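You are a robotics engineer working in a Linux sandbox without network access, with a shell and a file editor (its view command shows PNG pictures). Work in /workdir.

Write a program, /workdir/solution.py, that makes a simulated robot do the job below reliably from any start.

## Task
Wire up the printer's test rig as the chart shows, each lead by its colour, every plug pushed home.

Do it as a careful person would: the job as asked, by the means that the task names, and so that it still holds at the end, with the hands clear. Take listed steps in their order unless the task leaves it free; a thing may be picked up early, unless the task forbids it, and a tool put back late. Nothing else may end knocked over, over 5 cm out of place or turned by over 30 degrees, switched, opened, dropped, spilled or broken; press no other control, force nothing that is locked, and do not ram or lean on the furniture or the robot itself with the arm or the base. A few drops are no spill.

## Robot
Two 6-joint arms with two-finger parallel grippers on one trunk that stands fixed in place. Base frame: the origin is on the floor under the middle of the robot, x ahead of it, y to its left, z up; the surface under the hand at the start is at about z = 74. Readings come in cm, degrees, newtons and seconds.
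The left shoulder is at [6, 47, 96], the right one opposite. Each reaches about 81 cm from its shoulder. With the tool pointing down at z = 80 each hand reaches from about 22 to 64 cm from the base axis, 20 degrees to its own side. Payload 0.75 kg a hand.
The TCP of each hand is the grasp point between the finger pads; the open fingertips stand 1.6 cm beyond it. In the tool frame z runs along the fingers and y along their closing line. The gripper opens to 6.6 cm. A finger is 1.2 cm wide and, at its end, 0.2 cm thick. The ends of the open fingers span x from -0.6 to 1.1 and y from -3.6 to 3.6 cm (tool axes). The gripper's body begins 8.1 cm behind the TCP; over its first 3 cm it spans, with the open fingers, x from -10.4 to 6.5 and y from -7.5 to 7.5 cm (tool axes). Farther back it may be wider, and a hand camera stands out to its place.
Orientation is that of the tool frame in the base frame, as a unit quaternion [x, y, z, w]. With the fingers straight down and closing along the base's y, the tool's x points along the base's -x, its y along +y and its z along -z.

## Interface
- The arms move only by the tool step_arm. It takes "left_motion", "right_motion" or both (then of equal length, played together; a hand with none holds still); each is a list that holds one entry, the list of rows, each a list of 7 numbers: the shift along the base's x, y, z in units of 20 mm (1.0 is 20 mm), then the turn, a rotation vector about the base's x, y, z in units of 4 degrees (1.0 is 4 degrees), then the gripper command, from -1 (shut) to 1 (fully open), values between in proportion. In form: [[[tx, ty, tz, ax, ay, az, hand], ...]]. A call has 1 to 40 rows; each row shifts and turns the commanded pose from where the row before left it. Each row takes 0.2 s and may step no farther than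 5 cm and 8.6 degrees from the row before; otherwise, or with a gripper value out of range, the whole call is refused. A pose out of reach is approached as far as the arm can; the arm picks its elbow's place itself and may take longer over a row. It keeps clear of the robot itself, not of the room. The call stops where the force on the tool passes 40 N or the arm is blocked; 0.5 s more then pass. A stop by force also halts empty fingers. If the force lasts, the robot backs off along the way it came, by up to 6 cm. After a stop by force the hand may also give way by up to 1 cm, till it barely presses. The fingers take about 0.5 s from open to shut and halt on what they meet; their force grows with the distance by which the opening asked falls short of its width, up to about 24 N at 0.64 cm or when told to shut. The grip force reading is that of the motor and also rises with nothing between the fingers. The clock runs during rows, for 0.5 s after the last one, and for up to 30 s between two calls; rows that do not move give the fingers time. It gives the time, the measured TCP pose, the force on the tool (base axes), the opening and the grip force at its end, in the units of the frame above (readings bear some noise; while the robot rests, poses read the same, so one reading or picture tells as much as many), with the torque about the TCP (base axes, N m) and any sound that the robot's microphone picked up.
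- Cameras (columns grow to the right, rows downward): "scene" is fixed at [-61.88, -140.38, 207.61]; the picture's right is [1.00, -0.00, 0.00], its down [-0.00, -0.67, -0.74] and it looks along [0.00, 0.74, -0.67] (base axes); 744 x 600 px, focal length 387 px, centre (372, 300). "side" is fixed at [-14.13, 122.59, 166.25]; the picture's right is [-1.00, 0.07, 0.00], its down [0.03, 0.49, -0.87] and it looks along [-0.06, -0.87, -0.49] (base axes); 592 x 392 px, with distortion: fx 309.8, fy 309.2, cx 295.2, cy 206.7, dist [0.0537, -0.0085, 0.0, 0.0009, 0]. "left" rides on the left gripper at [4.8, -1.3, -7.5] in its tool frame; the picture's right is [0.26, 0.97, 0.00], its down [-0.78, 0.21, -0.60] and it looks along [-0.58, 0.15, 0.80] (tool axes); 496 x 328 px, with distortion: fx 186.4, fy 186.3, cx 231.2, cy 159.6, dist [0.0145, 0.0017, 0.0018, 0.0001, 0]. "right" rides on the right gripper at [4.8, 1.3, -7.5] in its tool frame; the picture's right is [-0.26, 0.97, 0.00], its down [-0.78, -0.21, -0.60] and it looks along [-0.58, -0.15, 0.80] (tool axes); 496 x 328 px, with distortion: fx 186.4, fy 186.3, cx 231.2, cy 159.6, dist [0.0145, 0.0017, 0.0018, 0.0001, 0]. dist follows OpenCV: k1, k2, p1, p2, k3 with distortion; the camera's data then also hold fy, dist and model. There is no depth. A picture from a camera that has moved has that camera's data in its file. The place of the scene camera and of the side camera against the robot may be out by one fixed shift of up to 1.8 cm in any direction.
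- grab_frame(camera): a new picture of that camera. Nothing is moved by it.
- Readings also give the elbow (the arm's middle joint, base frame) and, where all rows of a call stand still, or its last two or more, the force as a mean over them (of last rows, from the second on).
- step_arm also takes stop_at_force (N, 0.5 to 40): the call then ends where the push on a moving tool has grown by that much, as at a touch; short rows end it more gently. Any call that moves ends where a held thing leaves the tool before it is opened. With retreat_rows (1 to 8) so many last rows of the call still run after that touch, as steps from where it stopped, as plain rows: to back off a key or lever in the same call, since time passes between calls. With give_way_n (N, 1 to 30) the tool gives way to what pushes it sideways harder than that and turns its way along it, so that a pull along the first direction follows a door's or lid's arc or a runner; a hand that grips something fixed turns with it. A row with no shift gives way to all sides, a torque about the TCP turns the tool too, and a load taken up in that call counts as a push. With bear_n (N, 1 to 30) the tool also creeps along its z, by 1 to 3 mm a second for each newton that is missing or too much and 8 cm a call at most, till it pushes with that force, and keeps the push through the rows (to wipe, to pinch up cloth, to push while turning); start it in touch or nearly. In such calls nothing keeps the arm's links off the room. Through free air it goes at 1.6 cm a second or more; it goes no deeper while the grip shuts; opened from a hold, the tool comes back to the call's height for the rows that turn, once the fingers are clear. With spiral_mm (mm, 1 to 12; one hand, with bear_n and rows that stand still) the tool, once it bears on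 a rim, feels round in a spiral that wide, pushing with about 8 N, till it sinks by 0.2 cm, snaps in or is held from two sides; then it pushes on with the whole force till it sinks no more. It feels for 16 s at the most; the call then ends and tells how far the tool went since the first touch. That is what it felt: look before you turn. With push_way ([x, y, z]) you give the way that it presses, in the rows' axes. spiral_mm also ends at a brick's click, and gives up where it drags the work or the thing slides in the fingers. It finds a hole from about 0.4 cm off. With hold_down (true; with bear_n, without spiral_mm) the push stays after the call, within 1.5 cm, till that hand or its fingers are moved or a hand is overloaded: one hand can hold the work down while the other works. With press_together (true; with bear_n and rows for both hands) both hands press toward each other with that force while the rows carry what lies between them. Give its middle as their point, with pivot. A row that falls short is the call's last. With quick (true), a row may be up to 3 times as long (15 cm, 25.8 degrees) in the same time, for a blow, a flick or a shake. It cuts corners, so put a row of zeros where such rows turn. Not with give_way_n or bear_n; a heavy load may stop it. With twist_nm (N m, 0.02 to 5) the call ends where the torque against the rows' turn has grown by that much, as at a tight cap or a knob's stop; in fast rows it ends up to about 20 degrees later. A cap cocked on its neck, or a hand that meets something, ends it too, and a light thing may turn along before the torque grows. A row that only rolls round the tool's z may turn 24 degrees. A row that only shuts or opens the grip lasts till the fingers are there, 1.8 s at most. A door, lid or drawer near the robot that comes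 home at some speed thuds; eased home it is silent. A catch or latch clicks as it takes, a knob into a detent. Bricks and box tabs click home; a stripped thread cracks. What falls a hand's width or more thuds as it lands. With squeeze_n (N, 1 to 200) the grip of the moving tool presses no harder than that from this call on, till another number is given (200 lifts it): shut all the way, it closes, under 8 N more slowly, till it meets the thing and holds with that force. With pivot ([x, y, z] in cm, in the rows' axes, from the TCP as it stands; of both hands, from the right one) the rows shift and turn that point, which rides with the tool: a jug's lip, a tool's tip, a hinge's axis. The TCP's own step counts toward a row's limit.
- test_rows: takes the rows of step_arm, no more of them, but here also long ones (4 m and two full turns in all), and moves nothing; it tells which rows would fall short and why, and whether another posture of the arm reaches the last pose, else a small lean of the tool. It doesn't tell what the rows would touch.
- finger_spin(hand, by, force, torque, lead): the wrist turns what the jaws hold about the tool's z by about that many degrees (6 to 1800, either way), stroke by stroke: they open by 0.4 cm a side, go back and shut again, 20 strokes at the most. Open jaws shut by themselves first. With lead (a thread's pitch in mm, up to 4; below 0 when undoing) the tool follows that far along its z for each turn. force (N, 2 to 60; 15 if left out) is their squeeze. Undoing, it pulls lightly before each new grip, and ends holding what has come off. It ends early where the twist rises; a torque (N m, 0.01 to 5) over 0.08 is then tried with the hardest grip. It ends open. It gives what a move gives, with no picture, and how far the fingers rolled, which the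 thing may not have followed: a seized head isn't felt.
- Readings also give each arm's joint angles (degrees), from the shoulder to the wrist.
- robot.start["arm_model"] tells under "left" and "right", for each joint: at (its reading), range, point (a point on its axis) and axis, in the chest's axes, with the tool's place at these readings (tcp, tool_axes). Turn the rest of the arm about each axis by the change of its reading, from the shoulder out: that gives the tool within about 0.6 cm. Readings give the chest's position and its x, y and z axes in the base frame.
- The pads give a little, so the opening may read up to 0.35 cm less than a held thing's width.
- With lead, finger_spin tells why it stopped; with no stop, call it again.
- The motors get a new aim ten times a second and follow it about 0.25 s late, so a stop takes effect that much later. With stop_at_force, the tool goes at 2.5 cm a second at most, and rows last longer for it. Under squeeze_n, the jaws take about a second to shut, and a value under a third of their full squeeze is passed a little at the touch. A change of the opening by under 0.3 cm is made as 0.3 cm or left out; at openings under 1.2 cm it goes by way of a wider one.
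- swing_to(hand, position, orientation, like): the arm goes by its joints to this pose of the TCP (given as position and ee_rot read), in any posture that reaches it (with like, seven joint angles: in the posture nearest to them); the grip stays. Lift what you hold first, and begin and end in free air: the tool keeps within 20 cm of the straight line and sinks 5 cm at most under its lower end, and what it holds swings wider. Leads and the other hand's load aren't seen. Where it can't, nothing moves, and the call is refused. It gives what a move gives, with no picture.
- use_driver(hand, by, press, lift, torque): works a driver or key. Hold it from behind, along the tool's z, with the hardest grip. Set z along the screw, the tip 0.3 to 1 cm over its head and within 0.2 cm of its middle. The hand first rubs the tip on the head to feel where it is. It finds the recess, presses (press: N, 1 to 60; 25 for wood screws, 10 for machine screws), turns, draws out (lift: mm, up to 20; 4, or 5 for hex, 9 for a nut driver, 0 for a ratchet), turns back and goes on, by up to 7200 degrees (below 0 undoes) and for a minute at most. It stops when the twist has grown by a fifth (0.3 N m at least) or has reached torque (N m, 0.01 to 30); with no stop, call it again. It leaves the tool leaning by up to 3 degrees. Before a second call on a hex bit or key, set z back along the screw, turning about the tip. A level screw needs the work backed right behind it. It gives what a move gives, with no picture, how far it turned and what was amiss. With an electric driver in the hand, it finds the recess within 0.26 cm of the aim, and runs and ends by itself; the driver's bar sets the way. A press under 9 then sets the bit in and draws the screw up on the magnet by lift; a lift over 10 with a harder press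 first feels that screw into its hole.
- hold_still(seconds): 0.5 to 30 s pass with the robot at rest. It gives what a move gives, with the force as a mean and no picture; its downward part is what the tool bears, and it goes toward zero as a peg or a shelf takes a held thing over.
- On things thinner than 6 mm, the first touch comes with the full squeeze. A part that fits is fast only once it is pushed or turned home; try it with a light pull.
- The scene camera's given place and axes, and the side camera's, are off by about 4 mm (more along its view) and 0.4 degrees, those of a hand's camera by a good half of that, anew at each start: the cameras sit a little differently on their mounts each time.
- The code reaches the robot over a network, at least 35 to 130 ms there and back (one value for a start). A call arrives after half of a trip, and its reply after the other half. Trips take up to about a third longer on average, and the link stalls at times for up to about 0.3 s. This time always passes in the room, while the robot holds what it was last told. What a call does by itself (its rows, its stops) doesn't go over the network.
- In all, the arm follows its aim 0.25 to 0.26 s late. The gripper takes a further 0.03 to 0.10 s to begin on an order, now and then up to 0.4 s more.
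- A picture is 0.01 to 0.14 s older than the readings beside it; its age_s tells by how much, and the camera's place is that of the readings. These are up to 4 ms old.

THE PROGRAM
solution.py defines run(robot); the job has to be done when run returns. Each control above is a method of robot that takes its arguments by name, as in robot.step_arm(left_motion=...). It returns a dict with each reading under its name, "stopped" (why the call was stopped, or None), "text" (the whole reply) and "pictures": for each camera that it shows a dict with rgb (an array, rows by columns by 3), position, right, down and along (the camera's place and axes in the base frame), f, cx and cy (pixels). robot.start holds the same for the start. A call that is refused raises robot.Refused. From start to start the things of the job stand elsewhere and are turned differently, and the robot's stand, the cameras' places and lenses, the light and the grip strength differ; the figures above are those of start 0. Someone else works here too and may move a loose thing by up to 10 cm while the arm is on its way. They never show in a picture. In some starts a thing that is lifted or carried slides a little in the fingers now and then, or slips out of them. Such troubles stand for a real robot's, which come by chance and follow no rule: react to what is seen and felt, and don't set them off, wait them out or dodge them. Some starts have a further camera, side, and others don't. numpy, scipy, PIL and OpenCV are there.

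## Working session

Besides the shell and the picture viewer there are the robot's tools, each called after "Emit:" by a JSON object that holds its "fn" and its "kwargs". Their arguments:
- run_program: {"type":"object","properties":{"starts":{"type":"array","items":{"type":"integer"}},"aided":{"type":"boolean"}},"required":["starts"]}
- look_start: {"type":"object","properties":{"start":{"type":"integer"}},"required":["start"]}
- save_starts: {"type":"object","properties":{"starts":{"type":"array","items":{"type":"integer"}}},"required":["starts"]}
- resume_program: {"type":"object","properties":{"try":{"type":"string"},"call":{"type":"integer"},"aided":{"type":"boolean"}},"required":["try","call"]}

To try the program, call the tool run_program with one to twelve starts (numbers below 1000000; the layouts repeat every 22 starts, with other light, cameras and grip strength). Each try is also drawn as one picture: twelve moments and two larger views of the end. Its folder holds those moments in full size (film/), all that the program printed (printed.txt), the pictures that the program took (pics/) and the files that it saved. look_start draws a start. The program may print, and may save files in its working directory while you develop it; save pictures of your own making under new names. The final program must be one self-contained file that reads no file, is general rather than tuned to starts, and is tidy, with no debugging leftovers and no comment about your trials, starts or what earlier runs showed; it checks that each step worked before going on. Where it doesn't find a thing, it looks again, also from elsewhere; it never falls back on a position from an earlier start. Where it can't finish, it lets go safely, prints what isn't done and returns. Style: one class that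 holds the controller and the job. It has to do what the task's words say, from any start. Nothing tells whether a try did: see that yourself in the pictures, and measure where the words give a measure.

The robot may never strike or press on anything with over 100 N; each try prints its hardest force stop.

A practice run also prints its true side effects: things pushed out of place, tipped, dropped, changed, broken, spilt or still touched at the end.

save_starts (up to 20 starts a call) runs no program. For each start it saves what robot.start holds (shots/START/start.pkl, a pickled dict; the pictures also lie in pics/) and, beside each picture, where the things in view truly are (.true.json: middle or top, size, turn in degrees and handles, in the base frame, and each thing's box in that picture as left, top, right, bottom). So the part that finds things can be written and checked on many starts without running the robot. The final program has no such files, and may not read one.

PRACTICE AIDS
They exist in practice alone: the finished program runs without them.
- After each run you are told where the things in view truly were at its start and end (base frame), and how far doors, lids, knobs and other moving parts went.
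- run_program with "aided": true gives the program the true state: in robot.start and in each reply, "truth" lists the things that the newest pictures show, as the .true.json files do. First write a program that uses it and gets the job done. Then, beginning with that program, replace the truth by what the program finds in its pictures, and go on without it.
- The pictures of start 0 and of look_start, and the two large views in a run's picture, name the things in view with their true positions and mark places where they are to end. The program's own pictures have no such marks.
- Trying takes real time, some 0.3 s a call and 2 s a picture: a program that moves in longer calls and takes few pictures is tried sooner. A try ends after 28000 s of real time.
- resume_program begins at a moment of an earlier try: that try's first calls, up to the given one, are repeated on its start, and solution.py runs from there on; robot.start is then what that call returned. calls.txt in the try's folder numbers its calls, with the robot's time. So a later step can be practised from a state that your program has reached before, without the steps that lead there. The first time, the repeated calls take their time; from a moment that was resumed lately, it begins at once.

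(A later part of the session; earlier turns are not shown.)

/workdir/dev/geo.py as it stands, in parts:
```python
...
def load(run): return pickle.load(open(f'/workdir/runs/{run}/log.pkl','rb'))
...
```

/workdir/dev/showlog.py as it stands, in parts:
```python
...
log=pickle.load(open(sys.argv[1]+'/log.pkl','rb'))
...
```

```bash
cd /workdir && cat dev/rigfit.py && cat dev/par.json && cat dev/showlog.py && cat dev/mont.py
```

```text
from geo import *
from mont import mont
np.set_printoptions(precision=2,suppress=True,linewidth=170)
def NOM(h):
    T=np.eye(4); s=1 if h=='left' else -1
    T[:3,:3]=Rot.from_euler('ZXZ',[-90-15*s,36.6,180],degrees=True).as_matrix(); T[:3,3]=[4.77,-1.28*s,-7.53]; return T
FING=[[(.4,0,2),(-.55,0,2),(.4,.2,2),(1.66,.6,-3.76),(1.68,2.3,-3.6),(-2.7,.74,-5.3),(-2.7,2.6,-5.3),(1.6,.8,-5.8)],
      [(x,y,z) for x,z in ((1.7,-3.7),(2.2,-4.2),(2.42,-4.8),(2.25,-5.5),(1.6,-5.8)) for y in (.65,2.85)],
      [(x,y,z) for x,z in ((1.6,-5.7),(1.6,-7.6),(-2.6,-5.7),(-2,-8)) for y in (.78,2.7)]]
def fmask(pic,h,gap,grow=6):
    m=np.zeros(pic['rgb'].shape[:2],np.uint8); T=NOM(h)
    for s in (1,-1):
        for P in FING:
            P=np.array(P,float); P[:,1]=s*(P[:,1]+gap/2)
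            Q=(P-T[:3,3])@T[:3,:3]; uv=Q[:,:2]/np.maximum(Q[:,2:],.3)*pic['f']+[pic['cx'],pic['cy']]
            cv2.fillConvexPoly(m,cv2.convexHull(np.int32(uv)),1)
    return cv2.dilate(m,cv2.getStructuringElement(2,(2*grow+1,)*2))>0
PAR=dict(bx=.2,hb=1.1,by0=-33.3,by1=33.4,zs=3.1,pitch=3.6,cw=22.6,cy=0.,ch=5.6,ys=28.3,ysb=28.3,sw=9.,sh=5.4,yx=18.2,ye=-15.6,yh=-22.8,yf=-30.,wx=5.2,we=5.2,wh=5.2,wf=5.2,hs=5.0,
  mw=1.45,mh=.65,tw=1.4,th=.95,rd=.72,xs=0.,xx=0.,xe=0.,xh=0.,xf=0.)
def model(p):
    E=[]
    def line(a,b,n,B,kind,side=0):
        a,b=np.array(a,float),np.array(b,float)
        for t in (np.arange(n)+.5)/n: E.append([*(a+(b-a)*t),*((b-a)/np.linalg.norm(b-a)),*B,kind,side])
    boxes=[(0,p['cy'],p['cw'],p['ch'],6,23),(p['xs'],p['ysb'],p['sw'],p['sh'],6,9)]+[(p['x'+k],p['y'+k],p['w'+k],p['hs'],2.2,6) for k in 'xehf']
    for x,y,w,h,d,n in boxes:
        line((x,y-w/2+.3,p['hb']),(x,y+w/2-.3,p['hb']),n,(0,0,1),0)
        line((x,y-w/2+.3,h),(x,y+w/2-.3,h),n,(0,0,1),1)
        for s in (1,-1):
            line((x,y+s*w/2,1.4),(x,y+s*w/2,3.4),4,(0,-s,0),2,-s)
            line((x+.3,y+s*w/2,p['hb']),(x+d,y+s*w/2,p['hb']),4,(0,0,1),3,s)
    line((-p['bx'],-33,0),(-p['bx'],33,0),50,(0,0,-1),4)
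    for s,y in ((-1,p['by0']),(1,p['by1'])): line((-p['bx'],y,.2),(-p['bx'],y,.9),2,(0,s,0),5,-s)
    holes=[(0,(2.5-i)*p['pitch'],k) for i,k in enumerate('rmmmtt')]+[(p['x'+a],p['y'+a],k) for a,k in zip('sxehf','rmmtt')]
    for x,y,k in holes:
        z=p['zs']
        if k=='r':
            for a in np.arange(8)*np.pi/4: c,s=np.cos(a),np.sin(a); E.append([x,y+c*p['rd']/2,z+s*p['rd']/2,0,-s,c,0,c,s,6,0])
        else:
            w,h=p[k+'w']/2,p[k+'h']/2
            for s in (1,-1):
                line((x,y-w*.8,z+s*h),(x,y+w*.8,z+s*h),3,(0,0,s),6); line((x,y+s*w,z-h*.6),(x,y+s*w,z+h*.6),2,(0,s,0),6)
    return np.array(E),np.array([[(x+.05,y-w/2+.05,0),(x+7,y+w/2-.05,h-.05)] for x,y,w,h,d,n in boxes])
def normals(pic,T,E):
    uv=proj(pic,T,E[:,:3]); t=proj(pic,T,E[:,:3]+.01*E[:,3:6])-uv; b=proj(pic,T,E[:,:3]+.01*E[:,6:9])-uv
    n=t[:,::-1]*[1,-1]; n/=np.linalg.norm(n,axis=1,keepdims=True); return uv,n*np.sign((n*b).sum(1))[:,None]
def visible(pic,T,E,B,mask):
    c=T[:3,3]; Q=(E[:,:3]-c)@T[:3,:3]; uv=proj(pic,T,E[:,:3])
    ok=(Q[:,2]>2)&(uv>4).all(1)&(uv<[491,323]).all(1)&(np.linalg.norm(Q,axis=1)<42)
    ok&=(E[:,10]==0)|(E[:,10]*(c[1]-E[:,1])>np.where(E[:,9]==3,2,0))
    d=c-E[:,:3]; t=(B[None]-E[:,None,None,:3])/d[:,None,None]
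    ok&=~((np.maximum(t.min(2).max(2),0)<t.max(2).min(2)).any(1))
    i=np.where(ok)[0]; return i[~mask[np.int32(uv[i,1]),np.int32(uv[i,0])]]
def twist(T,x):
    T=T.copy(); T[:3,:3]=Rot.from_rotvec(x[:3],degrees=True).as_matrix()@T[:3,:3]; T[:3,3]+=x[3:6]; return T
def search(g,uv,n,reach):
    t=np.arange(-reach-1.5,reach+1.51,.5); q=(uv[:,None]+n[:,None]*t[:,None]).astype(np.float32)
    v=cv2.remap(g,q[...,0],q[...,1],cv2.INTER_CUBIC,borderMode=cv2.BORDER_REPLICATE)
    d=v[:,4:]-v[:,:-4]; rel=d/(v[:,4:]+v[:,:-4]+20); t=t[2:-2]
    pk=(d[:,1:-1]>=d[:,2:])&(d[:,1:-1]>d[:,:-2]); sc=pk*rel[:,1:-1]*np.exp(-.5*(t[1:-1]/reach)**2)
    k=sc.argmax(1)+1; r=np.arange(len(k)); a,b,c=d[r,k-1],d[r,k],d[r,k+1]
    return t[k]+.25*(c-a)/np.maximum(2*b-a-c,1e-3)*(sc.max(1)>0),np.clip((sc.max(1)-.02)/.08,0,1)
def gray(pic): return cv2.GaussianBlur(pic['rgb'].astype(np.float32).mean(2),(0,0),.7)
KW=np.array([1,.4,1,.7,.5,.7,1.])
def fit(pic,T0,E,B,mask,coarse=26):
    g=gray(pic); T=T0
    if coarse:
        lg=cv2.GaussianBlur(np.log(g+15),(0,0),1.5); gy,gx=np.gradient(lg); m=np.hypot(gx,gy)+.03; gx=np.pad(gx/m*~mask,80); gy=np.pad(gy/m*~mask,80)
        e=E[visible(pic,T,E,B,mask*False)]; best=(-9,); sh=np.arange(-coarse,coarse+1,2)
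        for roll in (-4,-2,0,2,4):
          for yaw in (-3,0,3):
            for dx in (-1,0,1):
                T1=twist(T0,np.array([roll,0,yaw,dx,0,0.])); uv,n=normals(pic,T1,e); u=np.clip(np.int32(uv+80.5),coarse,[655-coarse,487-coarse])
                I=(u[:,1,None,None]+sh[:,None],u[:,0,None,None]+sh)
                s=((gx[I]*n[:,0,None,None]+gy[I]*n[:,1,None,None])*KW[np.int32(e[:,9])][:,None,None]).sum(0); k=np.unravel_index(s.argmax(),s.shape)
                if s.max()>best[0]: best=(s.max(),uv+[sh[k[1]],sh[k[0]]])
        from scipy.optimize import least_squares
        x=least_squares(lambda x:np.r_[(proj(pic,twist(T0,x),e[:,:3])-best[1]).ravel()/10,x/[3,3,3,1,1,1]],np.zeros(6)).x
        x=np.r_[x,0]
    else: x=np.zeros(7)
    sig=np.array([4,4,4,1.5,1.5,1.5,.3])
    for reach in (6,5,4,3,2,2):
        T=twist(T0,x); i=visible(pic,T,E,B,mask); e=E[i]; uv,n=normals(pic,T,e); off,w0=search(g,uv,n,reach); w0*=KW[np.int32(e[:,9])]
        J=np.stack([((proj(pic,twist(T,np.eye(6)[k]*.01),e[:,:3])-uv)*n).sum(1)*100 for k in range(6)]+[np.ones(len(e))],1); dx=np.zeros(7)
        for it in range(6):
            r=off-J@dx; w=w0/(1+(r/(reach/4))**2)/.5**2
            H=J.T@(J*w[:,None])+np.diag(sig**-2.); dx=np.linalg.solve(H,J.T@(w*off)-x/sig**2)
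        x=x+dx
    return dict(T=twist(T0,x),x=x,i=i,uv=uv+n*off[:,None],n=n,w=w,r=r,good=((abs(r)<.8)&(w0>.2)).mean(),sd=np.sqrt(np.diag(np.linalg.inv(H))))
def draw(pic,f,E,sc=2):
    im=cv2.resize(pic['rgb'],None,fx=sc,fy=sc,interpolation=cv2.INTER_CUBIC)
    for q,r,w in zip(proj(pic,f['T'],E[f['i'],:3]),f['r'],f['w']): cv2.circle(im,np.int32((q+.5)*sc),1,(0,255,255) if abs(r)<.8 and w>.2 else (255,0,0),-1)
    return im[::-1,::-1]
if __name__=='__main__':
    L=load('004_start16'); E,B=model(PAR); ims=[]
    for k,l in enumerate(L):
        if l['tag']=='fingers': continue
        T0=campose(l['pic']); T0[:3,3]-=[54.5,3,74]
        f=fit(l['pic'],T0,E,B,fmask(l['pic'],l['cam'],6.6)); print(k,f['x'],len(f['i']),round(f['good'],2))
        if k in (1,4,9,26,28,32): ims.append(draw(l['pic'],f,E))
    mont(ims,2,'/workdir/v/a.png')
{"bx": -0.04087084491691738, "hb": 1.3076198689444283, "by0": -33.464901874190474, "by1": 33.51152377750358, "zs": 3.4198230269349996, "pitch": 3.4, "cw": 21.87282119185371, "cy": 0, "ch": 5.861352438542798, "ys": 28, "ysb": 28, "sw": 8.918512126104275, "sh": 5.836530932202832, "yx": 18, "ye": -16, "yh": -23, "yf": -30, "wx": 4.91363319327077, "we": 4.9021855316504865, "wh": 4.9135426547858465, "wf": 4.843577633653939, "hs": 5.238040801193942, "mw": 1.3773157713272286, "mh": 0.6204533167601017, "tw": 1.3478675743920239, "th": 0.9662843324558065, "rd": 0.6631112801186799, "xs": 0, "xx": 0, "xe": 0, "xh": 0, "xf": 0}import sys,pickle,cv2,numpy as np
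from mont import mont
log=pickle.load(open(sys.argv[1]+'/log.pkl','rb'))
cols,scale=int(sys.argv[2]),float(sys.argv[3])
idx=eval(sys.argv[4]); crop=list(map(int,sys.argv[5].split(','))) if len(sys.argv)>5 else None
ims=[]
for i in idx:
    im=log[i]['pic']['rgb']
    if log[i]['cam'] in('left','right'): im=im[::-1,::-1]
    if crop: im=im[crop[1]:crop[3],crop[0]:crop[2]]
    ims.append(cv2.resize(im,None,fx=scale,fy=scale,interpolation=cv2.INTER_CUBIC))
mont(ims,cols,'/workdir/v/a.png',[f"{i} {log[i]['tag']}" for i in idx])
import sys, glob, cv2, numpy as np
def mont(ims, cols, out, labels=None):
    h=max(i.shape[0] for i in ims); w=max(i.shape[1] for i in ims)
    rows=(len(ims)+cols-1)//cols
    M=np.zeros((rows*h,cols*w,3),np.uint8)
    for k,i in enumerate(ims):
        if i.ndim==2: i=np.dstack([i]*3)
        i=np.ascontiguousarray(i)
        if labels is not None: cv2.putText(i,str(labels[k]),(4,16),0,0.5,(0,0,0),3); cv2.putText(i,str(labels[k]),(4,16),0,0.5,(255,255,0),1)
        M[k//cols*h:k//cols*h+i.shape[0],k%cols*w:k%cols*w+i.shape[1]]=i
    cv2.imwrite(out,M[:,:,::-1])
if __name__=='__main__':
    out,cols,scale=sys.argv[1],int(sys.argv[2]),float(sys.argv[3])
    fs=sys.argv[4:]
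    crop=None
    if ',' in fs[0]: crop=list(map(int,fs[0].split(','))); fs=fs[1:]
    ims=[]
    for f in fs:
        i=cv2.imread(f)[:,:,::-1]
        if 'left' in f or 'right' in f: i=i[::-1,::-1]
        if crop: i=i[crop[1]:crop[3],crop[0]:crop[2]]
        ims.append(cv2.resize(i,None,fx=scale,fy=scale,interpolation=cv2.INTER_CUBIC))
    mont(ims,cols,out,[f.split('/')[-1] for f in fs])
```

```bash
cd /workdir && for f in dev/e3.py dev/e4.py dev/e5.py dev/e6.py; do echo "#### $f"; cat $f; done
```

```text
#### dev/e3.py
def plug(r, name, near):
    ts=[t for t in r['truth'] if t['name']==name+' plug'] if isinstance(r['truth'],list) else [t for t in r['truth']['things'] if t['name']==name+' plug']
    return min(ts,key=lambda t:np.linalg.norm(np.array(t['centre'])-near))
def run(robot):
    d = Dev(robot); h='right'
    def goto(p,R,n=3,**kw):
        d.move(h,p,R,**kw)
        for k in range(n):
            q,Q=d.pose(h)
            if np.linalg.norm(q-p)<.06: break
            d.move(h,d.cmd[h][0]+p-q,R@Q.T@d.cmd[h][1])
    def show(tag):
        r=d.snap(h,tag); t=plug(r,'red',d.pose(h)[0]); print('   ',tag,t['centre'],t['yaw']+90,t['tilt'],t['foot_top_z'],'tcp',d.pose(h)[0]); return t
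    R=tool_rot(-21,25); ax=np.array([np.cos(np.radians(-21)),np.sin(np.radians(-21)),0])
    c=np.array([47.7,-22.2,74.6])-.55*ax
    p=c-.55*ax+[0,0,1.3]
    goto(p+[0,0,3],R,g=0.0); show('above')
    goto(p,R); show('down')
    d.move(h,g=-1); print(d.last['text'][-300:]); show('shut')
    d.move(h,d.cmd[h][0]+[0,0,3]); show('lift')
    R=tool_rot(0,25)
    goto(np.array([48,-21,78.7]),R); t=show('front')
    goto(d.pose(h)[0]+np.array([50.5,-21,77.4])-t['centre'],R); t=show('front')
    for k in range(12):
        r=d.move(h,d.cmd[h][0]+[.3,0,0],settle=2); 
        print('      ',{k:v for k,v in r.items() if k not in robot.start and 'joints allow' not in k}, plug(r,'red',d.pose(h)[0])['centre'] if r.get('truth') else None)
        if k%3==2: show('push')
    d.save()
#### dev/e4.py
def plug(r, name, near):
    ts=[t for t in r['truth'] if t['name']==name+' plug']
    return min(ts,key=lambda t:np.linalg.norm(np.array(t['centre'])-near))
def run(robot):
    d = Dev(robot); h='right'
    def extra(r):
        print('      ',[l for l in r['text'].split('\n') if not l.startswith(('left','right','chest','t:'))], plug(r,'red',d.pose(h)[0])['centre'],plug(r,'red',d.pose(h)[0])['tilt'])
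    for k in range(9):
        extra(d.move(h,d.cmd[h][0]+[.3,0,0]))
    d.snap(h)
    for k in range(7):
        extra(d.move(h,d.cmd[h][0]+[-.7,0,0]))
    d.snap(h)
    extra(d.move(h,settle=3,bear_n=25,spiral_mm=3,push_way=[1,0,0])); d.snap(h)
    extra(d.move(h,g=-.25)); d.snap(h)
    extra(d.move(h,d.cmd[h][0]+[-1,0,4]))
    extra(d.move(h,d.cmd[h][0]+[2,0,0],tool_rot(0,-5),g=1)); d.snap(h)
    d.save()
#### dev/e5.py
def plug(r, name, near):
    ts=[t for t in r['truth'] if t['name']==name+' plug']
    return min(ts,key=lambda t:np.linalg.norm(np.array(t['centre'])-near))
def run(robot):
    d = Dev(robot)
    def goto(p,R,n=3,**kw):
        d.move(h,p,R,say=False,**kw)
        for k in range(n):
            q,Q=d.pose(h)
            if np.linalg.norm(q-p)<.1: break
            d.move(h,d.cmd[h][0]+p-q,R@Q.T@d.cmd[h][1],say=False)
    def show(tag,pic=True):
        r=d.snap(h,tag+' '+col) if pic else d.last
        t=plug(r,col,d.pose(h)[0]); print('   ',tag,t['centre'],t['yaw']+90,t['tilt'],'tcp',d.pose(h)[0],d.last[h+'_finger_gap'],d.last[h+'_wrist_force']); return t
    d.move('left', [32, 38, 98], tool_rot(0, 0), say=False)
    for h,col,near,sy in [('right','green',(44,-10,74),-16),('right','red',(46,-27,74),-23),('right','red',(48,-22,74),-5.1),('right','green',(44,-5,74),-1.7),('left','black',(44,17,74),28),('left','blue',(47,32,74),18),('left','black',(47,12,74),8.5)]:
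        if h=='left' and d.pose('right')[0][2]<90: d.move('right', [32, -38, 98], tool_rot(0, 0), say=False)
        t=plug(d.last,col,np.array(near)); print(col,sy,t['centre'],t['yaw']+90)
        yaw=t['yaw']+90; ln=t['size'][2]
        R=tool_rot(yaw,25); ax=np.array([np.cos(np.radians(yaw)),np.sin(np.radians(yaw)),0])
        p=np.array(t['centre'])-(ln/2-1.25+.55)*ax+[0,0,1.4]
        goto(p+[0,0,3],R,1,g=0.1); show('above')
        goto(p,R,2)
        d.move(h,g=-1,say=False); show('shut',0)
        d.move(h,d.cmd[h][0]+[0,0,5],say=False); show('lift')
        R=tool_rot(0,25)
        goto(np.array([47.5,2+sy,78.9]),R,1); t=show('front')
        R=tool_rot(-(t['yaw']+90),25)
        goto(d.pose(h)[0]+np.array([52.7-ln/2,2+sy,77.4])-t['centre'],R); t=show('near')
        d.move(h,settle=2,bear_n=30,spiral_mm=4,push_way=[1,0,0],say=False); show('in')
        for k in range(2): d.move(h,d.cmd[h][0]+[1,-.4,.1],say=False); show('push',0)
        d.move(h,*d.pose(h),say=False)
        d.move(h,g=-.25,say=False); d.move(h,d.cmd[h][0]+[-.5,0,5],say=False)
        d.move(h,d.cmd[h][0]+[1,0,0],tool_rot(0,10),g=1,say=False); show('out')
        d.save()
#### dev/e6.py
def run(robot):
    d = Dev(robot); rng=np.random.default_rng(0); h='right'
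    for c in ([44,-24,82],[44,-5,82]):
        p=np.array(c,float); a=np.array([0,28.,0])
        for k in range(60):
            s=(1,.3,.1)[k%3]
            p=(np.array(c) if s==1 else p)+rng.uniform(-2,2,3)*s; a=(np.array([0,28.,0]) if s==1 else a)+rng.uniform(-6,6,3)*s
            d.move(h,p,tool_rot(*a),say=False)
        for k in range(4): d.move(h,say=False)
    d.save()
```

```bash
cd /workdir && python3 - <<'E'
import pickle
L=pickle.load(open('runs/007_start5/log.pkl','rb'))
for i,l in enumerate(L): print(i,l['tag'],l['cam'],end=' | ')
E
cat runs/007_start5/printed.txt | cut -c1-250 | head -120; python3 dev/showlog.py runs/007_start5 3 1.2 "range(12)"
```

```text
0 above green right | 1 lift green right | 2 front green right | 3 near green right | 4 in green right | 5 out green right | 6 above red right | 7 lift red right | 8 front red right | 9 near red right | 10 in red right | 11 out red right | 12 above red right | 13 lift red right | 14 front red right | 15 near red right | 16 in red right | 17 out red right | 18 above green right | 19 lift green right | 20 front green right | 21 near green right | 22 in green right | 23 out green right | 24 above black left | 25 lift black left | 26 front black left | 27 near black left | 28 in black left | 29 out black left | 30 above blue left | 31 lift blue left | 32 front blue left | 33 near blue left | 34 in blue left | 35 out blue left | 36 above black left | 37 lift black left | 38 front black left | 39 near black left | 40 in black left | 41 out black left | green -16 [44.5, -10.1, 74.6] 1.0
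    above [44.5, -10.1, 74.6] 1.0 90 tcp [ 43.55 -10.05  79.02] 3.6 [-5.8, -8.0, 2.0]
    shut [44.5, -9.9, 74.6] 2.0 90 tcp [ 43.45 -10.21  75.81] 1.5 [-3.2, -4.7, 3.2]
    lift [44.2, -10.3, 78.2] 2.0 89 tcp [ 43.21 -10.5   79.37] 1.5 [-0.9, -0.4, -4.2]
    front [48.3, -14.1, 77.6] 1.0 90 tcp [ 47.25 -14.35  78.77] 1.5 [-5.8, -5.1, 1.7]
    near [51.3, -14.0, 77.4] 0.0 90 tcp [ 50.22 -14.19  78.61] 1.5 [-1.6, -0.4, 1.6]
       ['the right tool went since the first touch: [0.56, 0.01, -0.17]', 'stopped in row 3 (right hand): the force on the tool passed its limit at 40 N (the readings are from after the stop); the commanded pose is now the measured one']
    in [51.9, -13.9, 77.3] -2.0 94 tcp [ 50.93 -14.08  78.37] 1.5 [2.0, 2.6, 2.5]
    push [51.9, -13.9, 77.3] -2.0 94 tcp [ 50.93 -14.1   78.4 ] 1.5 [-13.0, -8.1, 1.2]
    push [51.9, -14.0, 77.3] -1.0 93 tcp [ 50.97 -14.07  78.42] 1.5 [-27.1, -16.0, 11.2]
    out [51.9, -14.0, 77.3] -1.0 93 tcp [ 51.42 -14.12  83.65] 6.6 [-8.7, -7.6, 0.1]
red -23 [46.0, -26.9, 74.6] -21.0
    above [46.0, -26.9, 74.6] -21.0 90 tcp [ 44.96 -26.55  79.01] 3.6 [5.5, 4.9, -3.3]
    shut [46.2, -26.4, 74.7] -22.0 91 tcp [ 44.83 -26.18  75.87] 1.5 [-4.4, -3.4, 2.5]
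    lift [46.0, -26.6, 78.7] -22.0 91 tcp [ 44.69 -26.23  79.9 ] 1.5 [-1.5, 0.3, -4.3]
    front [49.0, -20.6, 77.7] -1.0 91 tcp [ 47.53 -20.87  78.83] 1.5 [-6.6, -6.2, 1.9]
    near [51.0, -21.1, 77.3] -1.0 91 tcp [ 49.56 -21.31  78.51] 1.5 [-1.2, -1.1, 0.4]
       ['the right tool went since the first touch: [0.69, -0.05, -0.14]', 'stopped in row 3 (right hand): the force on the tool passed its limit at 40 N (the readings are from after the stop); the commanded pose is now the measured one']
    in [51.8, -21.0, 77.3] 0.0 95 tcp [ 50.53 -21.16  78.37] 1.5 [-0.7, 0.6, 2.5]
    push [51.8, -21.0, 77.3] 0.0 94 tcp [ 50.54 -21.17  78.39] 1.5 [-15.2, -7.2, 5.0]
    push [51.8, -21.0, 77.3] 1.0 95 tcp [ 50.64 -21.19  78.36] 1.5 [-27.0, -11.9, 10.6]
    out [51.8, -21.0, 77.3] 0.0 93 tcp [ 51.   -21.03  83.41] 6.56 [-9.1, -5.0, -0.5]
red -5.1 [48.2, -22.2, 74.6] -39.0
    above [48.2, -22.2, 74.6] -39.0 90 tcp [ 47.33 -21.45  79.06] 3.67 [2.0, 0.7, 1.9]
    shut [48.4, -22.0, 74.8] -40.0 89 tcp [ 47.32 -21.41  75.99] 1.5 [-2.2, -2.0, 2.0]
    lift [48.1, -22.4, 78.4] -40.0 89 tcp [ 47.03 -21.71  79.6 ] 1.5 [-1.0, 0.1, -4.4]
    front [48.8, -2.9, 77.6] -1.0 89 tcp [47.51 -3.07 78.82] 1.5 [-6.3, -8.2, 1.7]
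    near [50.9, -3.0, 77.4] 0.0 89 tcp [49.57 -3.22 78.61] 1.5 [-9.4, -9.9, 1.7]
       ['the right tool went since the first touch: [0.09, 0.14, 0.15]', 'stopped in row 3 (right hand): the arm was blocked; the commanded pose is now the measured one']
    in [51.1, -2.4, 77.3] 6.0 86 tcp [49.93 -2.74 78.56] 1.48 [6.4, 9.2, -1.6]
    push [51.1, -2.4, 77.5] 7.0 85 tcp [49.98 -2.68 78.76] 1.48 [-14.5, -12.4, -0.2]
    push [51.1, -2.2, 77.3] 7.0 84 tcp [49.99 -2.53 78.62] 1.48 [-21.2, -16.8, 3.4]
    out [51.6, -5.8, 77.2] -26.0 97 tcp [50.35 -2.4  84.15] 6.6 [-6.2, -5.9, 0.3]
green -1.7 [47.8, -2.5, 74.6] 23.0
    above [47.8, -2.5, 74.6] 23.0 90 tcp [46.68 -3.28 78.58] 3.6 [-1.5, -1.7, -4.9]
    shut [47.9, -2.7, 74.6] 22.0 90 tcp [47.12 -3.29 75.74] 1.5 [-5.2, -7.4, 9.6]
    lift [47.2, -2.8, 77.4] 22.0 89 tcp [46.47 -3.29 78.55] 1.5 [2.7, 3.4, -5.2]
    front [48.4, 0.6, 77.9] 0.0 91 tcp [47.51  0.39 78.96] 1.5 [-10.1, -13.7, 1.2]
    near [51.4, 0.2, 77.4] 0.0 90 tcp [5.056e+01 3.000e-02 7.848e+01] 1.5 [-9.1, -5.4, 4.0]
       ['right hand out of reach, approached as far as the arm can: row 3 (row 3: joint 2 at its end (1 is at the shoulder); short by 0.0 cm and 0.0 degrees)', 'the right tool went since the first touch: [0.13, 0.03, -0.01]']
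    in [51.7, 0.4, 77.4] -1.0 90 tcp [50.88  0.22 78.48] 1.48 [-16.8, -12.8, 6.0]
       ['right hand out of reach, approached as far as the arm can: row 1 (row 1: joint 2 at its end (1 is at the shoulder); short by 1.1 cm and 0.0 degrees)']
    push [51.7, 0.4, 77.4] -1.0 90 tcp [50.89  0.22 78.48] 1.48 [-18.1, -11.9, 5.8]
    push [51.7, 0.3, 77.4] -1.0 90 tcp [50.91  0.22 78.5 ] 1.48 [-15.8, -7.6, 7.2]
       ['right hand out of reach, approached as far as the arm can: row 2 (row 2: joint 2 at its end (1 is at the shoulder); short by 0.4 cm and 4.0 degrees)']
    out [51.7, 0.3, 77.3] 0.0 95 tcp [50.69  0.27 84.04] 6.56 [-1.6, -3.7, 1.8]
black 28 [44.2, 17.1, 74.6] 29.0
    above [44.2, 17.1, 74.6] 29.0 90 tcp [43.54 16.55 78.98] 3.6 [-4.4, 6.3, 2.6]
    shut [44.7, 16.3, 74.6] 26.0 90 tcp [43.24 16.64 75.88] 1.5 [-5.7, 7.1, 5.0]
    lift [44.5, 16.6, 78.5] 26.0 90 tcp [43.08 16.85 79.67] 1.5 [-0.6, 0.8, -4.0]
    front [48.4, 29.0, 77.2] -4.0 89 tcp [46.91 30.12 78.43] 1.5 [-0.1, 0.7, -4.5]
    near [51.1, 29.9, 77.4] 1.0 90 tcp [49.61 30.96 78.54] 1.5 [1.4, -1.5, -0.9]
       ['the left tool went since the first touch: [0.76, -0.04, -0.08]', 'heard: snap', 'stopped in row 3 (left hand): it sank and bears again, or is held from two sides; the commanded pose is now the measured one']
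    in [52.3, 30.0, 77.4] 2.0 91 tcp [50.79 30.78 78.47] 1.48 [-0.7, -0.5, 4.4]
    push [52.3, 29.9, 77.4] 3.0 90 tcp [50.81 30.68 78.49] 1.48 [-21.1, 8.7, 10.3]
    push [52.2, 29.9, 77.3] 3.0 96 tcp [50.88 30.6  78.16] 1.5 [-33.4, 12.3, 16.9]
    out [52.2, 30.0, 77.3] 2.0 95 tcp [51.05 30.21 83.16] 6.6 [-5.6, 1.9, 1.0]
blue 18 [46.9, 31.6, 74.6] -35.0
    above [46.9, 31.6, 74.6] -35.0 90 tcp [46.12 32.1  78.9 ] 3.59 [4.3, -2.5, -4.1]
    shut [46.7, 31.2, 74.6] -34.0 90 tcp [46.26 32.2  76.01] 1.5 [-4.2, 2.7, 4.8]
    lift [46.3, 31.4, 78.3] -34.0 89 tcp [45.84 32.35 79.67] 1.5 [-0.9, 0.5, -4.8]
    front [48.3, 19.0, 77.7] 1.0 92 tcp [47.71 20.07 78.94] 1.5 [-7.2, 5.3, 1.8]
    near [51.2, 20.0, 77.3] -1.0 92 tcp [50.56 21.01 78.58] 1.5 [1.8, -1.7, 0.2]
       ['the left tool went since the first touch: [0.75, -0.06, 0.01]', 'heard: snap', 'stopped in row 3 (left hand): the force on the tool passed its limit at 40 N (the readings are from after the stop); the commanded pose is now the measured one']
    in [52.3, 20.0, 77.4] 0.0 91 tcp [51.63 20.85 78.59] 1.5 [-0.3, -0.7, 4.0]
    push [52.3, 20.0, 77.4] 0.0 90 tcp [51.65 20.78 78.61] 1.5 [-21.4, 10.8, 9.3]
       ['stopped in row 1 (left hand): the force on the tool passed its limit at 40 N (the readings are from after the stop); the commanded pose is now the measured one']
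    push [52.3, 20.0, 77.3] 0.0 94 tcp [51.7  20.75 78.47] 1.5 [2.9, -3.6, 3.3]
    out [52.2, 20.0, 77.4] 0.0 92 tcp [52.09 20.69 83.73] 6.58 [-8.7, 4.6, 0.5]
black 8.5 [47.4, 13.0, 74.6] -46.0
    above [47.4, 13.0, 74.6] -46.0 89 tcp [46.66 13.79 78.62] 3.67 [7.7, -5.3, -5.0]
    shut [46.6, 12.2, 74.6] -48.0 89 tcp [46.55 13.42 76.01] 1.5 [-5.4, 2.8, 3.6]
    lift [46.5, 12.6, 78.3] -48.0 88 tcp [46.33 13.72 79.72] 1.5 [4.9, -3.9, -4.4]
    front [48.1, 9.6, 77.7] -1.0 91 tcp [47.62 10.59 78.96] 1.5 [-6.8, 7.7, 2.4]
    near [51.0, 10.5, 77.6] -1.0 91 tcp [50.47 11.44 78.78] 1.5 [-8.5, 8.4, 2.1]
       ['the left tool went since the first touch: [0.08, 0.37, -0.15]']
    in [51.3, 10.2, 77.1] -4.0 88 tcp [50.99 10.97 78.28] 1.48 [-12.6, -4.9, -6.7]
       ['stopped in row 1 (left hand): the force on the tool passed its limit at 40 N (the readings are from after the stop); the commanded pose is now the measured one']
    push [51.3, 10.2, 77.3] -3.0 86 tcp [50.89 11.   78.59] 1.48 [-5.4, 5.1, 1.0]
    push [51.4, 9.7, 77.2] -3.0 85 tcp [50.97 10.4  78.45] 1.48 [-15.8, 10.4, 2.5]
    out [51.1, 9.6, 74.6] -37.0 90 tcp [51.32 10.04 83.63] 6.6 [-11.0, 9.2, 0.2]
```

View /workdir/v/a.png

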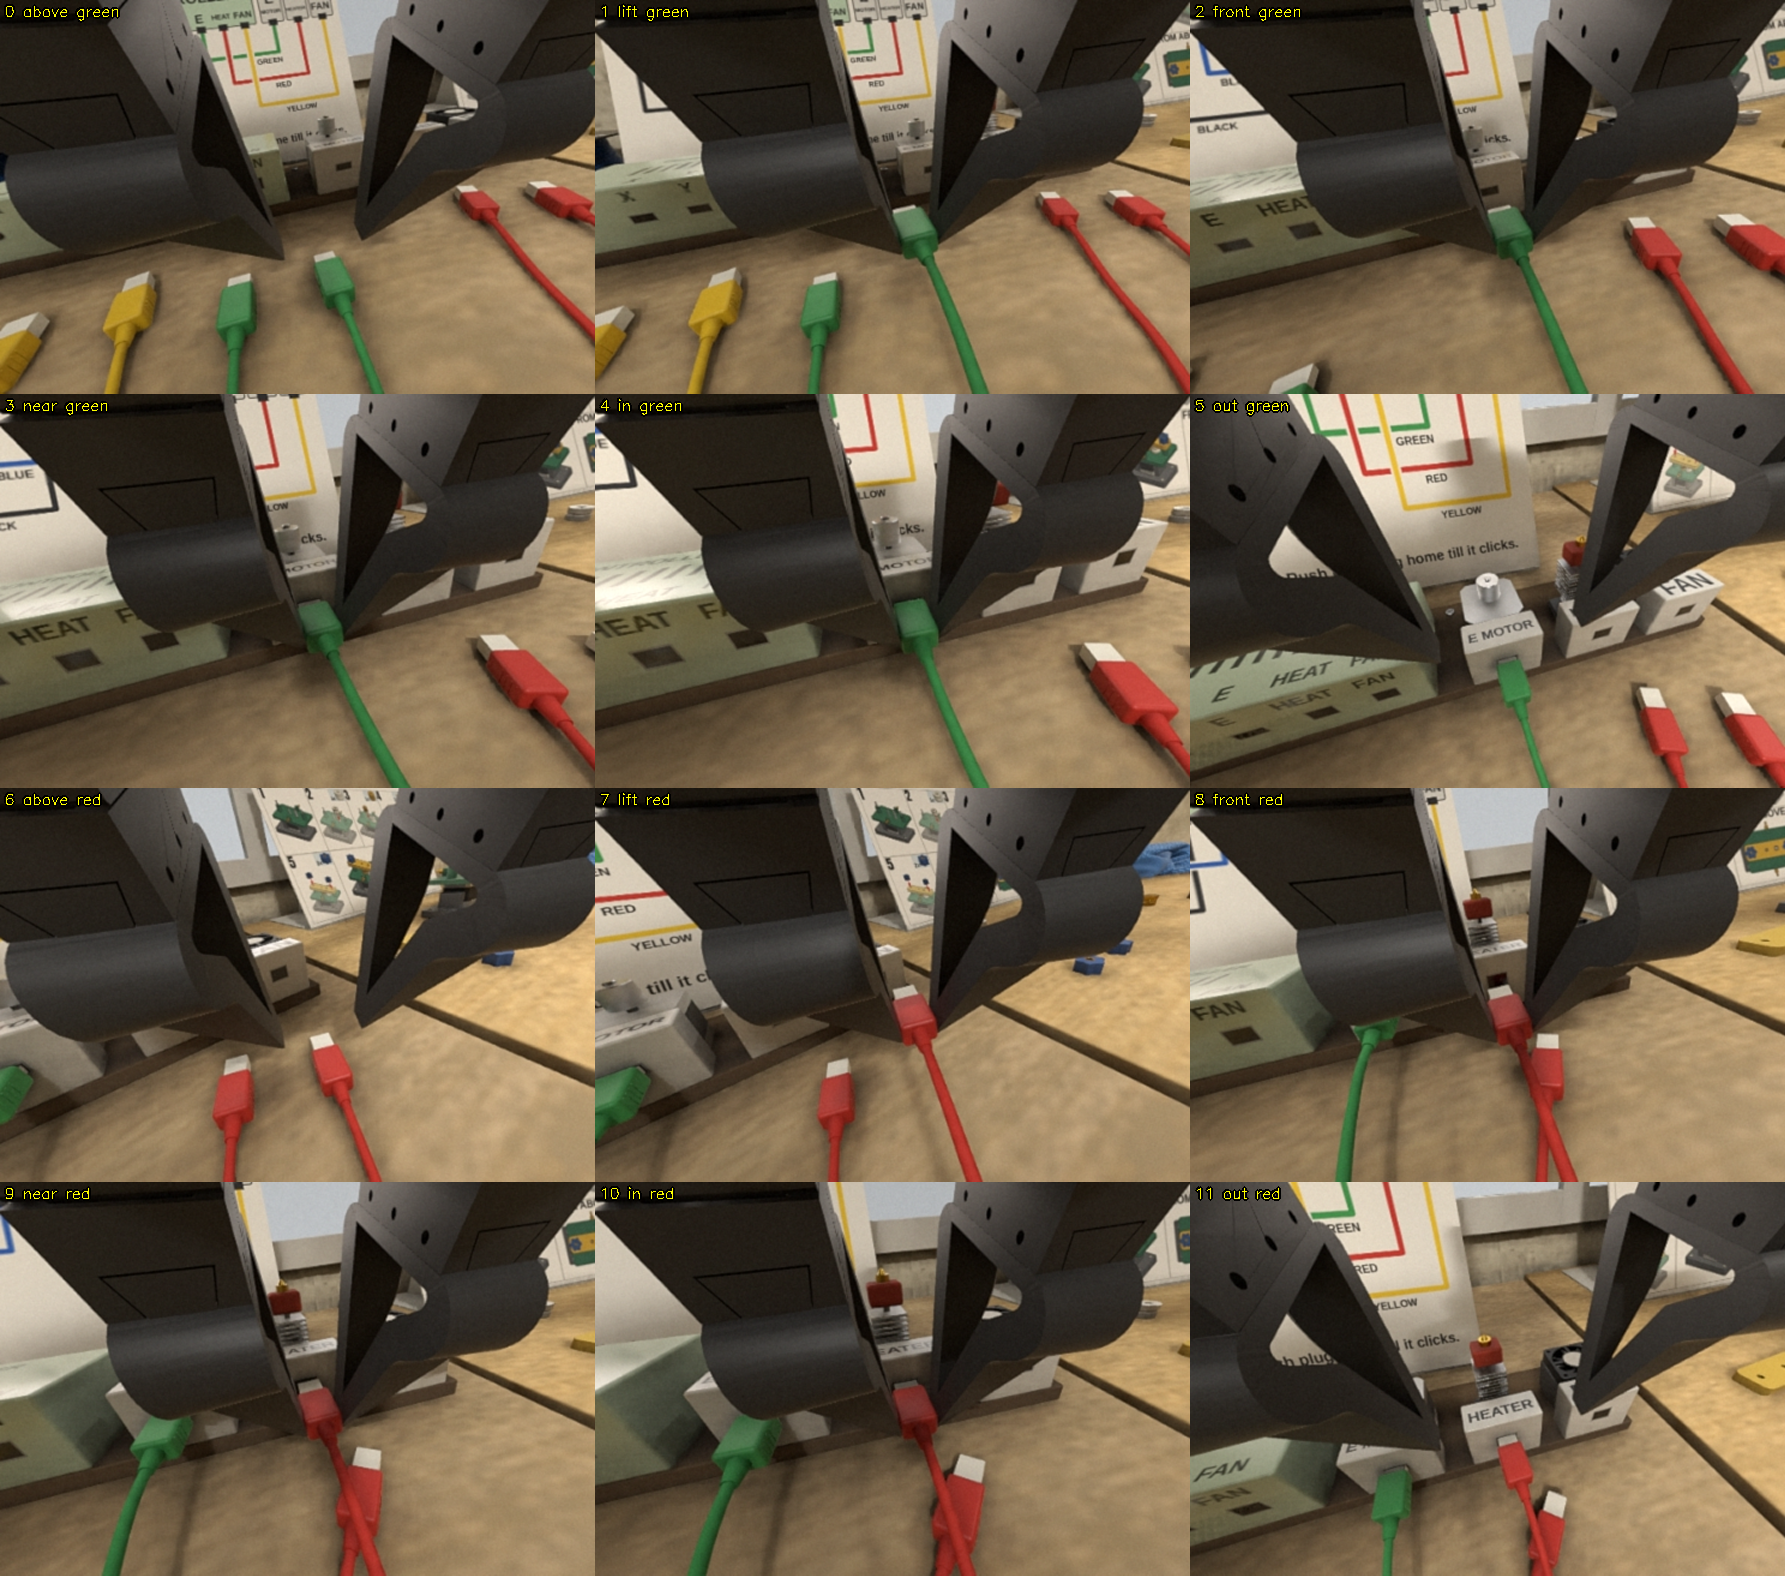

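View /workdir/start0/pics/000_scene.png

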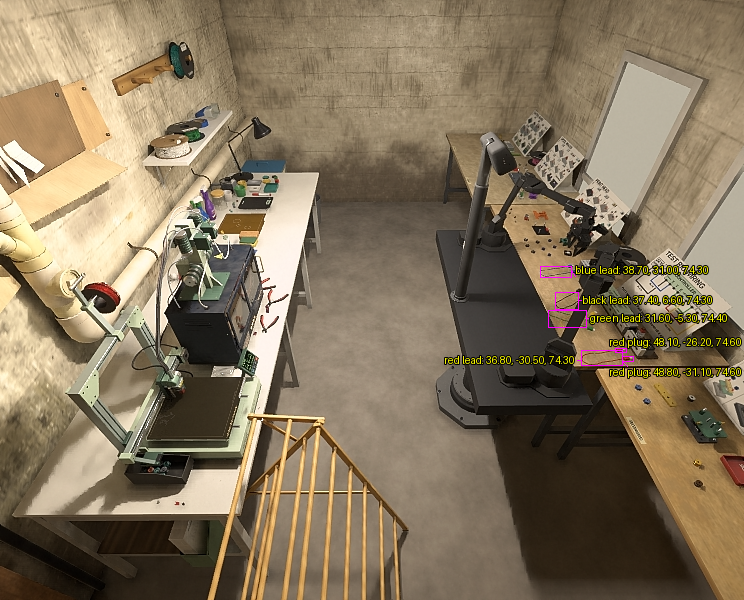

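```bash
cd /workdir && cat dev/stiff.py; python3 - <<'E'
import pickle
st=pickle.load(open('shots/5/start.pkl','rb'))
for k,v in st['arm_model']['right'].items(): print(k,v)
for k,v in st['arm_model']['left'].items(): print(k,v)
print([k for k in st])
E
cat runs/006_start5/printed.txt | cut -c1-220 | head -60
```

```text
from kin import *
im=np.full((1200,1800,3),255,np.uint8); h='right'
for hi,s in enumerate((5,6)):
    M=pickle.load(open(f'/workdir/runs/008_start{s}/moves.pkl','rb')); st=pickle.load(open(f'/workdir/shots/{s}/start.pkl','rb'))
    D=[];prev=None;W=[]
    for hh,(p,R),r in M:
        q=np.array(r[h+'_joint angles']); ax,tcp=joints(st['arm_model'][h],q)
        J=np.array([np.r_[np.cross(a,tcp-o)/100,a] for o,a in ax]).T
        T=toolpose(r,h); e=np.r_[(p-T[:3,3])/100,Rot.from_matrix(R@T[:3,:3].T).as_rotvec()]
        q=q[[0,1,3,4,5,6]]; w=np.r_[r[h+'_wrist_force'],r[h+'_moment']]
        if prev is not None: D.append((np.degrees(np.linalg.solve(J,e)),-J.T@w,q-prev)); W.append((J,w))
        prev=q
    D=np.array(D); print(h,len(D)); print(D[58:63,0])
    A=np.array([-np.linalg.inv(J).T*e for (J,w),e in zip(W,D[:,0])]); F=np.array([w for J,w in W])
    for sl in (slice(0,3),slice(3,6)):
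        k=np.linalg.lstsq(A[:,sl].reshape(-1,6),F[:,sl].ravel())[0]; print('K',k,np.std(A[:,sl]@k-F[:,sl],0),np.std(F[:,sl],0))
    for j in range(6):
        e,t,dq=D[:,0,j],D[:,1,j],D[:,2,j]; k=np.polyfit(e,t,1)
        print(j,'Nm/deg',k.round(3),'res',np.std(t-np.polyval(k,e)).round(2),'e+',np.percentile(e[dq>.5],[15,50,85]),'e-',np.percentile(e[dq<-.5],[15,50,85]))
        for row,(X,Y) in enumerate(((e*80,t/abs(t).max()*140),(np.clip(dq*30,-140,140),e*80))):
            c=np.array([j*300+150,hi*600+row*300+150]); cv2.line(im,c-[140,0],c+[140,0],(0,0,0)); cv2.line(im,c-[0,140],c+[0,140],(0,0,0))
            for n,(a,b) in enumerate(zip(X,Y)): cv2.circle(im,np.int32(c+[a,-b]),2,(0,0,255) if n<63 else (255,0,0),-1)
cv2.imwrite('/workdir/v/a.png',im)
at [59.95, 11.1, 0.0, 70.89, 0.05, 99.32, 59.67]
range [[-175.0, 175.0], [-104.0, 70.0], [0.0, 0.0], [2.0, 178.0], [-175.0, 175.0], [-105.0, 126.0], [-175.0, 175.0]]
point [[6.0, -47.0, -4.81], [6.0, -47.0, 0.0], [6.0, -47.0, 0.0], [11.82, -36.94, 28.29], [21.74, -19.8, 31.08], [26.7, -11.23, 32.47], [26.57, -11.43, 22.0]]
axis [[0.0, 0.0, 1.0], [-0.8656, 0.5008, 0.0], [0.0, 0.0, 0.0], [-0.8656, 0.5008, 0.0], [0.4959, 0.8571, 0.1393], [-0.8656, 0.5007, 0.0009], [-0.0122, -0.0194, -0.9997]]
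slides [False, False, False, False, False, False, False]
tcp [26.46, -11.61, 12.5]
tool_axes [[-0.9999, -0.004, 0.0115], [-0.0042, 0.9998, -0.0193], [-0.0114, -0.0194, -0.9997]]
at [50.64, 10.27, 0.0, 75.89, -0.05, 95.02, 50.52]
range [[-175.0, 175.0], [-104.0, 70.0], [0.0, 0.0], [2.0, 178.0], [-175.0, 175.0], [-105.0, 126.0], [-175.0, 175.0]]
point [[6.0, 47.0, -4.8], [6.0, 47.0, 0.0], [6.0, 47.0, 0.0], [13.11, 38.33, 28.46], [25.76, 22.9, 29.79], [32.09, 15.19, 30.46], [31.96, 15.36, 19.99]]
axis [[0.0, 0.0, -1.0], [0.7732, 0.6341, 0.0], [0.0, 0.0, 0.0], [0.7732, 0.6341, 0.0], [-0.6327, 0.7715, -0.0669], [0.7732, 0.6342, 0.0009], [0.0123, -0.0165, 0.9998]]
slides [False, False, False, False, False, False, False]
tcp [31.85, 15.52, 10.49]
tool_axes [[-0.9999, 0.0012, 0.0116], [0.0014, 0.9999, 0.0165], [-0.0116, 0.0165, -0.9998]]
['stopped', 'text', 't', 'left_position', 'left_ee_rot', 'left_wrist_force', 'left_moment', 'left_finger_gap', 'left_grip_force', 'left_joint angles', 'left_elbow', 'right_position', 'right_ee_rot', 'right_wrist_force', 'right_moment', 'right_finger_gap', 'right_grip_force', 'right_joint angles', 'right_elbow', 'chest position', 'chest axes', 'pictures', 'arm_model']
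t=19.5 right cmd [ 49.58 -21.27  78.45] err [-0.03  0.08  0.21] rot [ 0.1 -0.1 -0.1] F [-7.3, -4.3, 2.1] gap 1.48 gf 33.0 stop None (1.2s 1 rows)
       [] [50.8, -21.0, 77.5] 90
t=20.3 right cmd [ 49.88 -21.27  78.45] err [-0.04  0.13  0.15] rot [ 0.  -0.1 -0.1] F [-7.2, -5.6, 1.8] gap 1.48 gf 33.4 stop None (1.4s 1 rows)
       [] [51.1, -20.9, 77.4] 90
t=21.1 right cmd [ 50.18 -21.27  78.45] err [-0.17  0.14  0.13] rot [ 0.  -0.1 -0.1] F [-8.7, -5.7, 3.2] gap 1.48 gf 33.3 stop None (1.3s 1 rows)
       [] [51.3, -20.9, 77.4] 90
t=21.9 right cmd [ 50.48 -21.27  78.45] err [-0.32  0.13  0.13] rot [ 0.  -0.  -0.2] F [-11.8, -7.0, 4.1] gap 1.48 gf 33.1 stop None (1.2s 1 rows)
       [] [51.4, -20.9, 77.4] 90
t=22.7 right cmd [ 50.78 -21.27  78.45] err [-0.29  0.12  0.15] rot [-0.1  0.2 -0.1] F [-10.2, -5.2, 4.8] gap 1.48 gf 32.8 stop None (1.3s 1 rows)
       [] [51.7, -20.9, 77.4] 90
t=23.5 right cmd [ 51.08 -21.27  78.45] err [-0.5   0.13  0.14] rot [-0.2  0.4 -0.3] F [-16.0, -8.3, 7.0] gap 1.48 gf 33.2 stop None (2.2s 1 rows)
       [] [51.8, -20.9, 77.4] 90
t=24.4 right cmd [ 51.38 -21.27  78.45] err [-0.7   0.14  0.08] rot [-0.4  0.7 -0.3] F [-19.4, -10.5, 9.7] gap 1.48 gf 32.8 stop None (1.1s 1 rows)
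       [] [51.9, -20.9, 77.4] 90
t=25.2 right cmd [ 51.68 -21.27  78.45] err [-0.95  0.15  0.01] rot [-0.5  0.9 -0.2] F [-22.0, -12.3, 10.2] gap 1.48 gf 33.5 stop None (1.1s 1 rows)
       [] [52.0, -20.9, 77.3] 92
t=26.0 right cmd [ 51.98 -21.27  78.45] err [-1.21  0.16 -0.03] rot [-0.7  1.3 -0.4] F [-26.3, -13.2, 12.8] gap 1.48 gf 32.4 stop None (1.1s 1 rows)
       [] [52.0, -20.9, 77.3] 92
t=26.9 right cmd [ 51.28 -21.27  78.45] err [-0.49  0.16 -0.05] rot [-0.7  1.1 -0.6] F [-8.3, -1.9, 12.4] gap 1.48 gf 32.6 stop None (1.2s 1 rows)
       [] [52.0, -20.9, 77.3] 93
t=27.7 right cmd [ 50.58 -21.27  78.45] err [ 0.17  0.13 -0.07] rot [-0.1  0.1 -0.4] F [3.8, 2.8, 3.3] gap 1.48 gf 33.5 stop None (1.2s 1 rows)
       [] [52.0, -20.9, 77.3] 94
t=28.5 right cmd [ 49.88 -21.27  78.45] err [ 0.84  0.09 -0.06] rot [ 0.3 -0.7 -0.2] F [14.3, 7.8, -4.8] gap 1.48 gf 32.9 stop None (0.9s 1 rows)
       [] [52.0, -21.0, 77.3] 94
t=29.3 right cmd [ 49.18 -21.27  78.45] err [ 0.53  0.1  -0.21] rot [ 0.1 -0.3 -0.1] F [5.7, 3.4, -3.1] gap 1.48 gf 32.9 stop None (2.3s 1 rows)
       [] [51.0, -21.0, 77.1] 92
t=30.1 right cmd [ 48.48 -21.27  78.45] err [ 0.31 -0.13 -0.55] rot [-0.3  0.2 -0.4] F [7.6, 5.6, -3.9] gap 1.48 gf 33.2 stop None (1.6s 1 rows)
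       [] [50.0, -21.2, 76.8] 92
t=30.9 right cmd [ 47.78 -21.27  78.45] err [ 0.34 -0.03 -0.58] rot [-0.3  0.2 -0.4] F [7.9, 4.6, -4.6] gap 1.48 gf 33.1 stop None (1.6s 1 rows)
       [] [49.4, -21.1, 76.7] 92
t=31.7 right cmd [ 47.08 -21.27  78.45] err [ 0.29 -0.04 -0.45] rot [-0.3  0.1 -0.4] F [8.1, 5.2, -4.1] gap 1.48 gf 32.8 stop None (1.5s 1 rows)
       [] [48.6, -21.1, 76.9] 92
t=38.1 right cmd [ 47.08 -21.27  78.45] err [3.73 0.17 0.02] rot [-1.2  2.1 -0. ] F [-1.4, 0.7, 3.7] gap 1.48 gf 32.8 stop stopped in row 4 (right hand): it sank and bears again, or is held from two sides; the commanded 
       ['the right tool went since the first touch: [0.54, 0.03, 0.0]', 'stopped in row 4 (right hand): it sank and bears again, or is held from two sides; the commanded pose is now the measured one'] [52.0, -21.0, 77.4]
t=39.0 right cmd [ 47.08 -21.27  78.45] err [3.83 0.22 0.06] rot [-1.2  1.8  0.1] F [0.9, 1.0, -1.7] gap 2.48 gf 0.0 stop None (0.9s 1 rows)
       [] [52.0, -21.0, 77.4] 91
t=40.1 right cmd [ 46.08 -21.27  82.45] err [ 4.02  0.1  -0.55] rot [-1.4  2.1 -0.2] F [6.6, 4.9, -3.9] gap 2.48 gf 0.2 stop None (0.8s 2 rows)
       [] [52.0, -21.0, 77.4] 91
t=41.7 right cmd [ 48.08 -21.27  82.45] err [3.68 0.29 0.15] rot [-1.3  1.9  0.2] F [-10.6, -6.1, 1.2] gap 6.6 gf 0.1 stop None (1.2s 5 rows)
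       [] [52.0, -21.0, 77.4] 91
```

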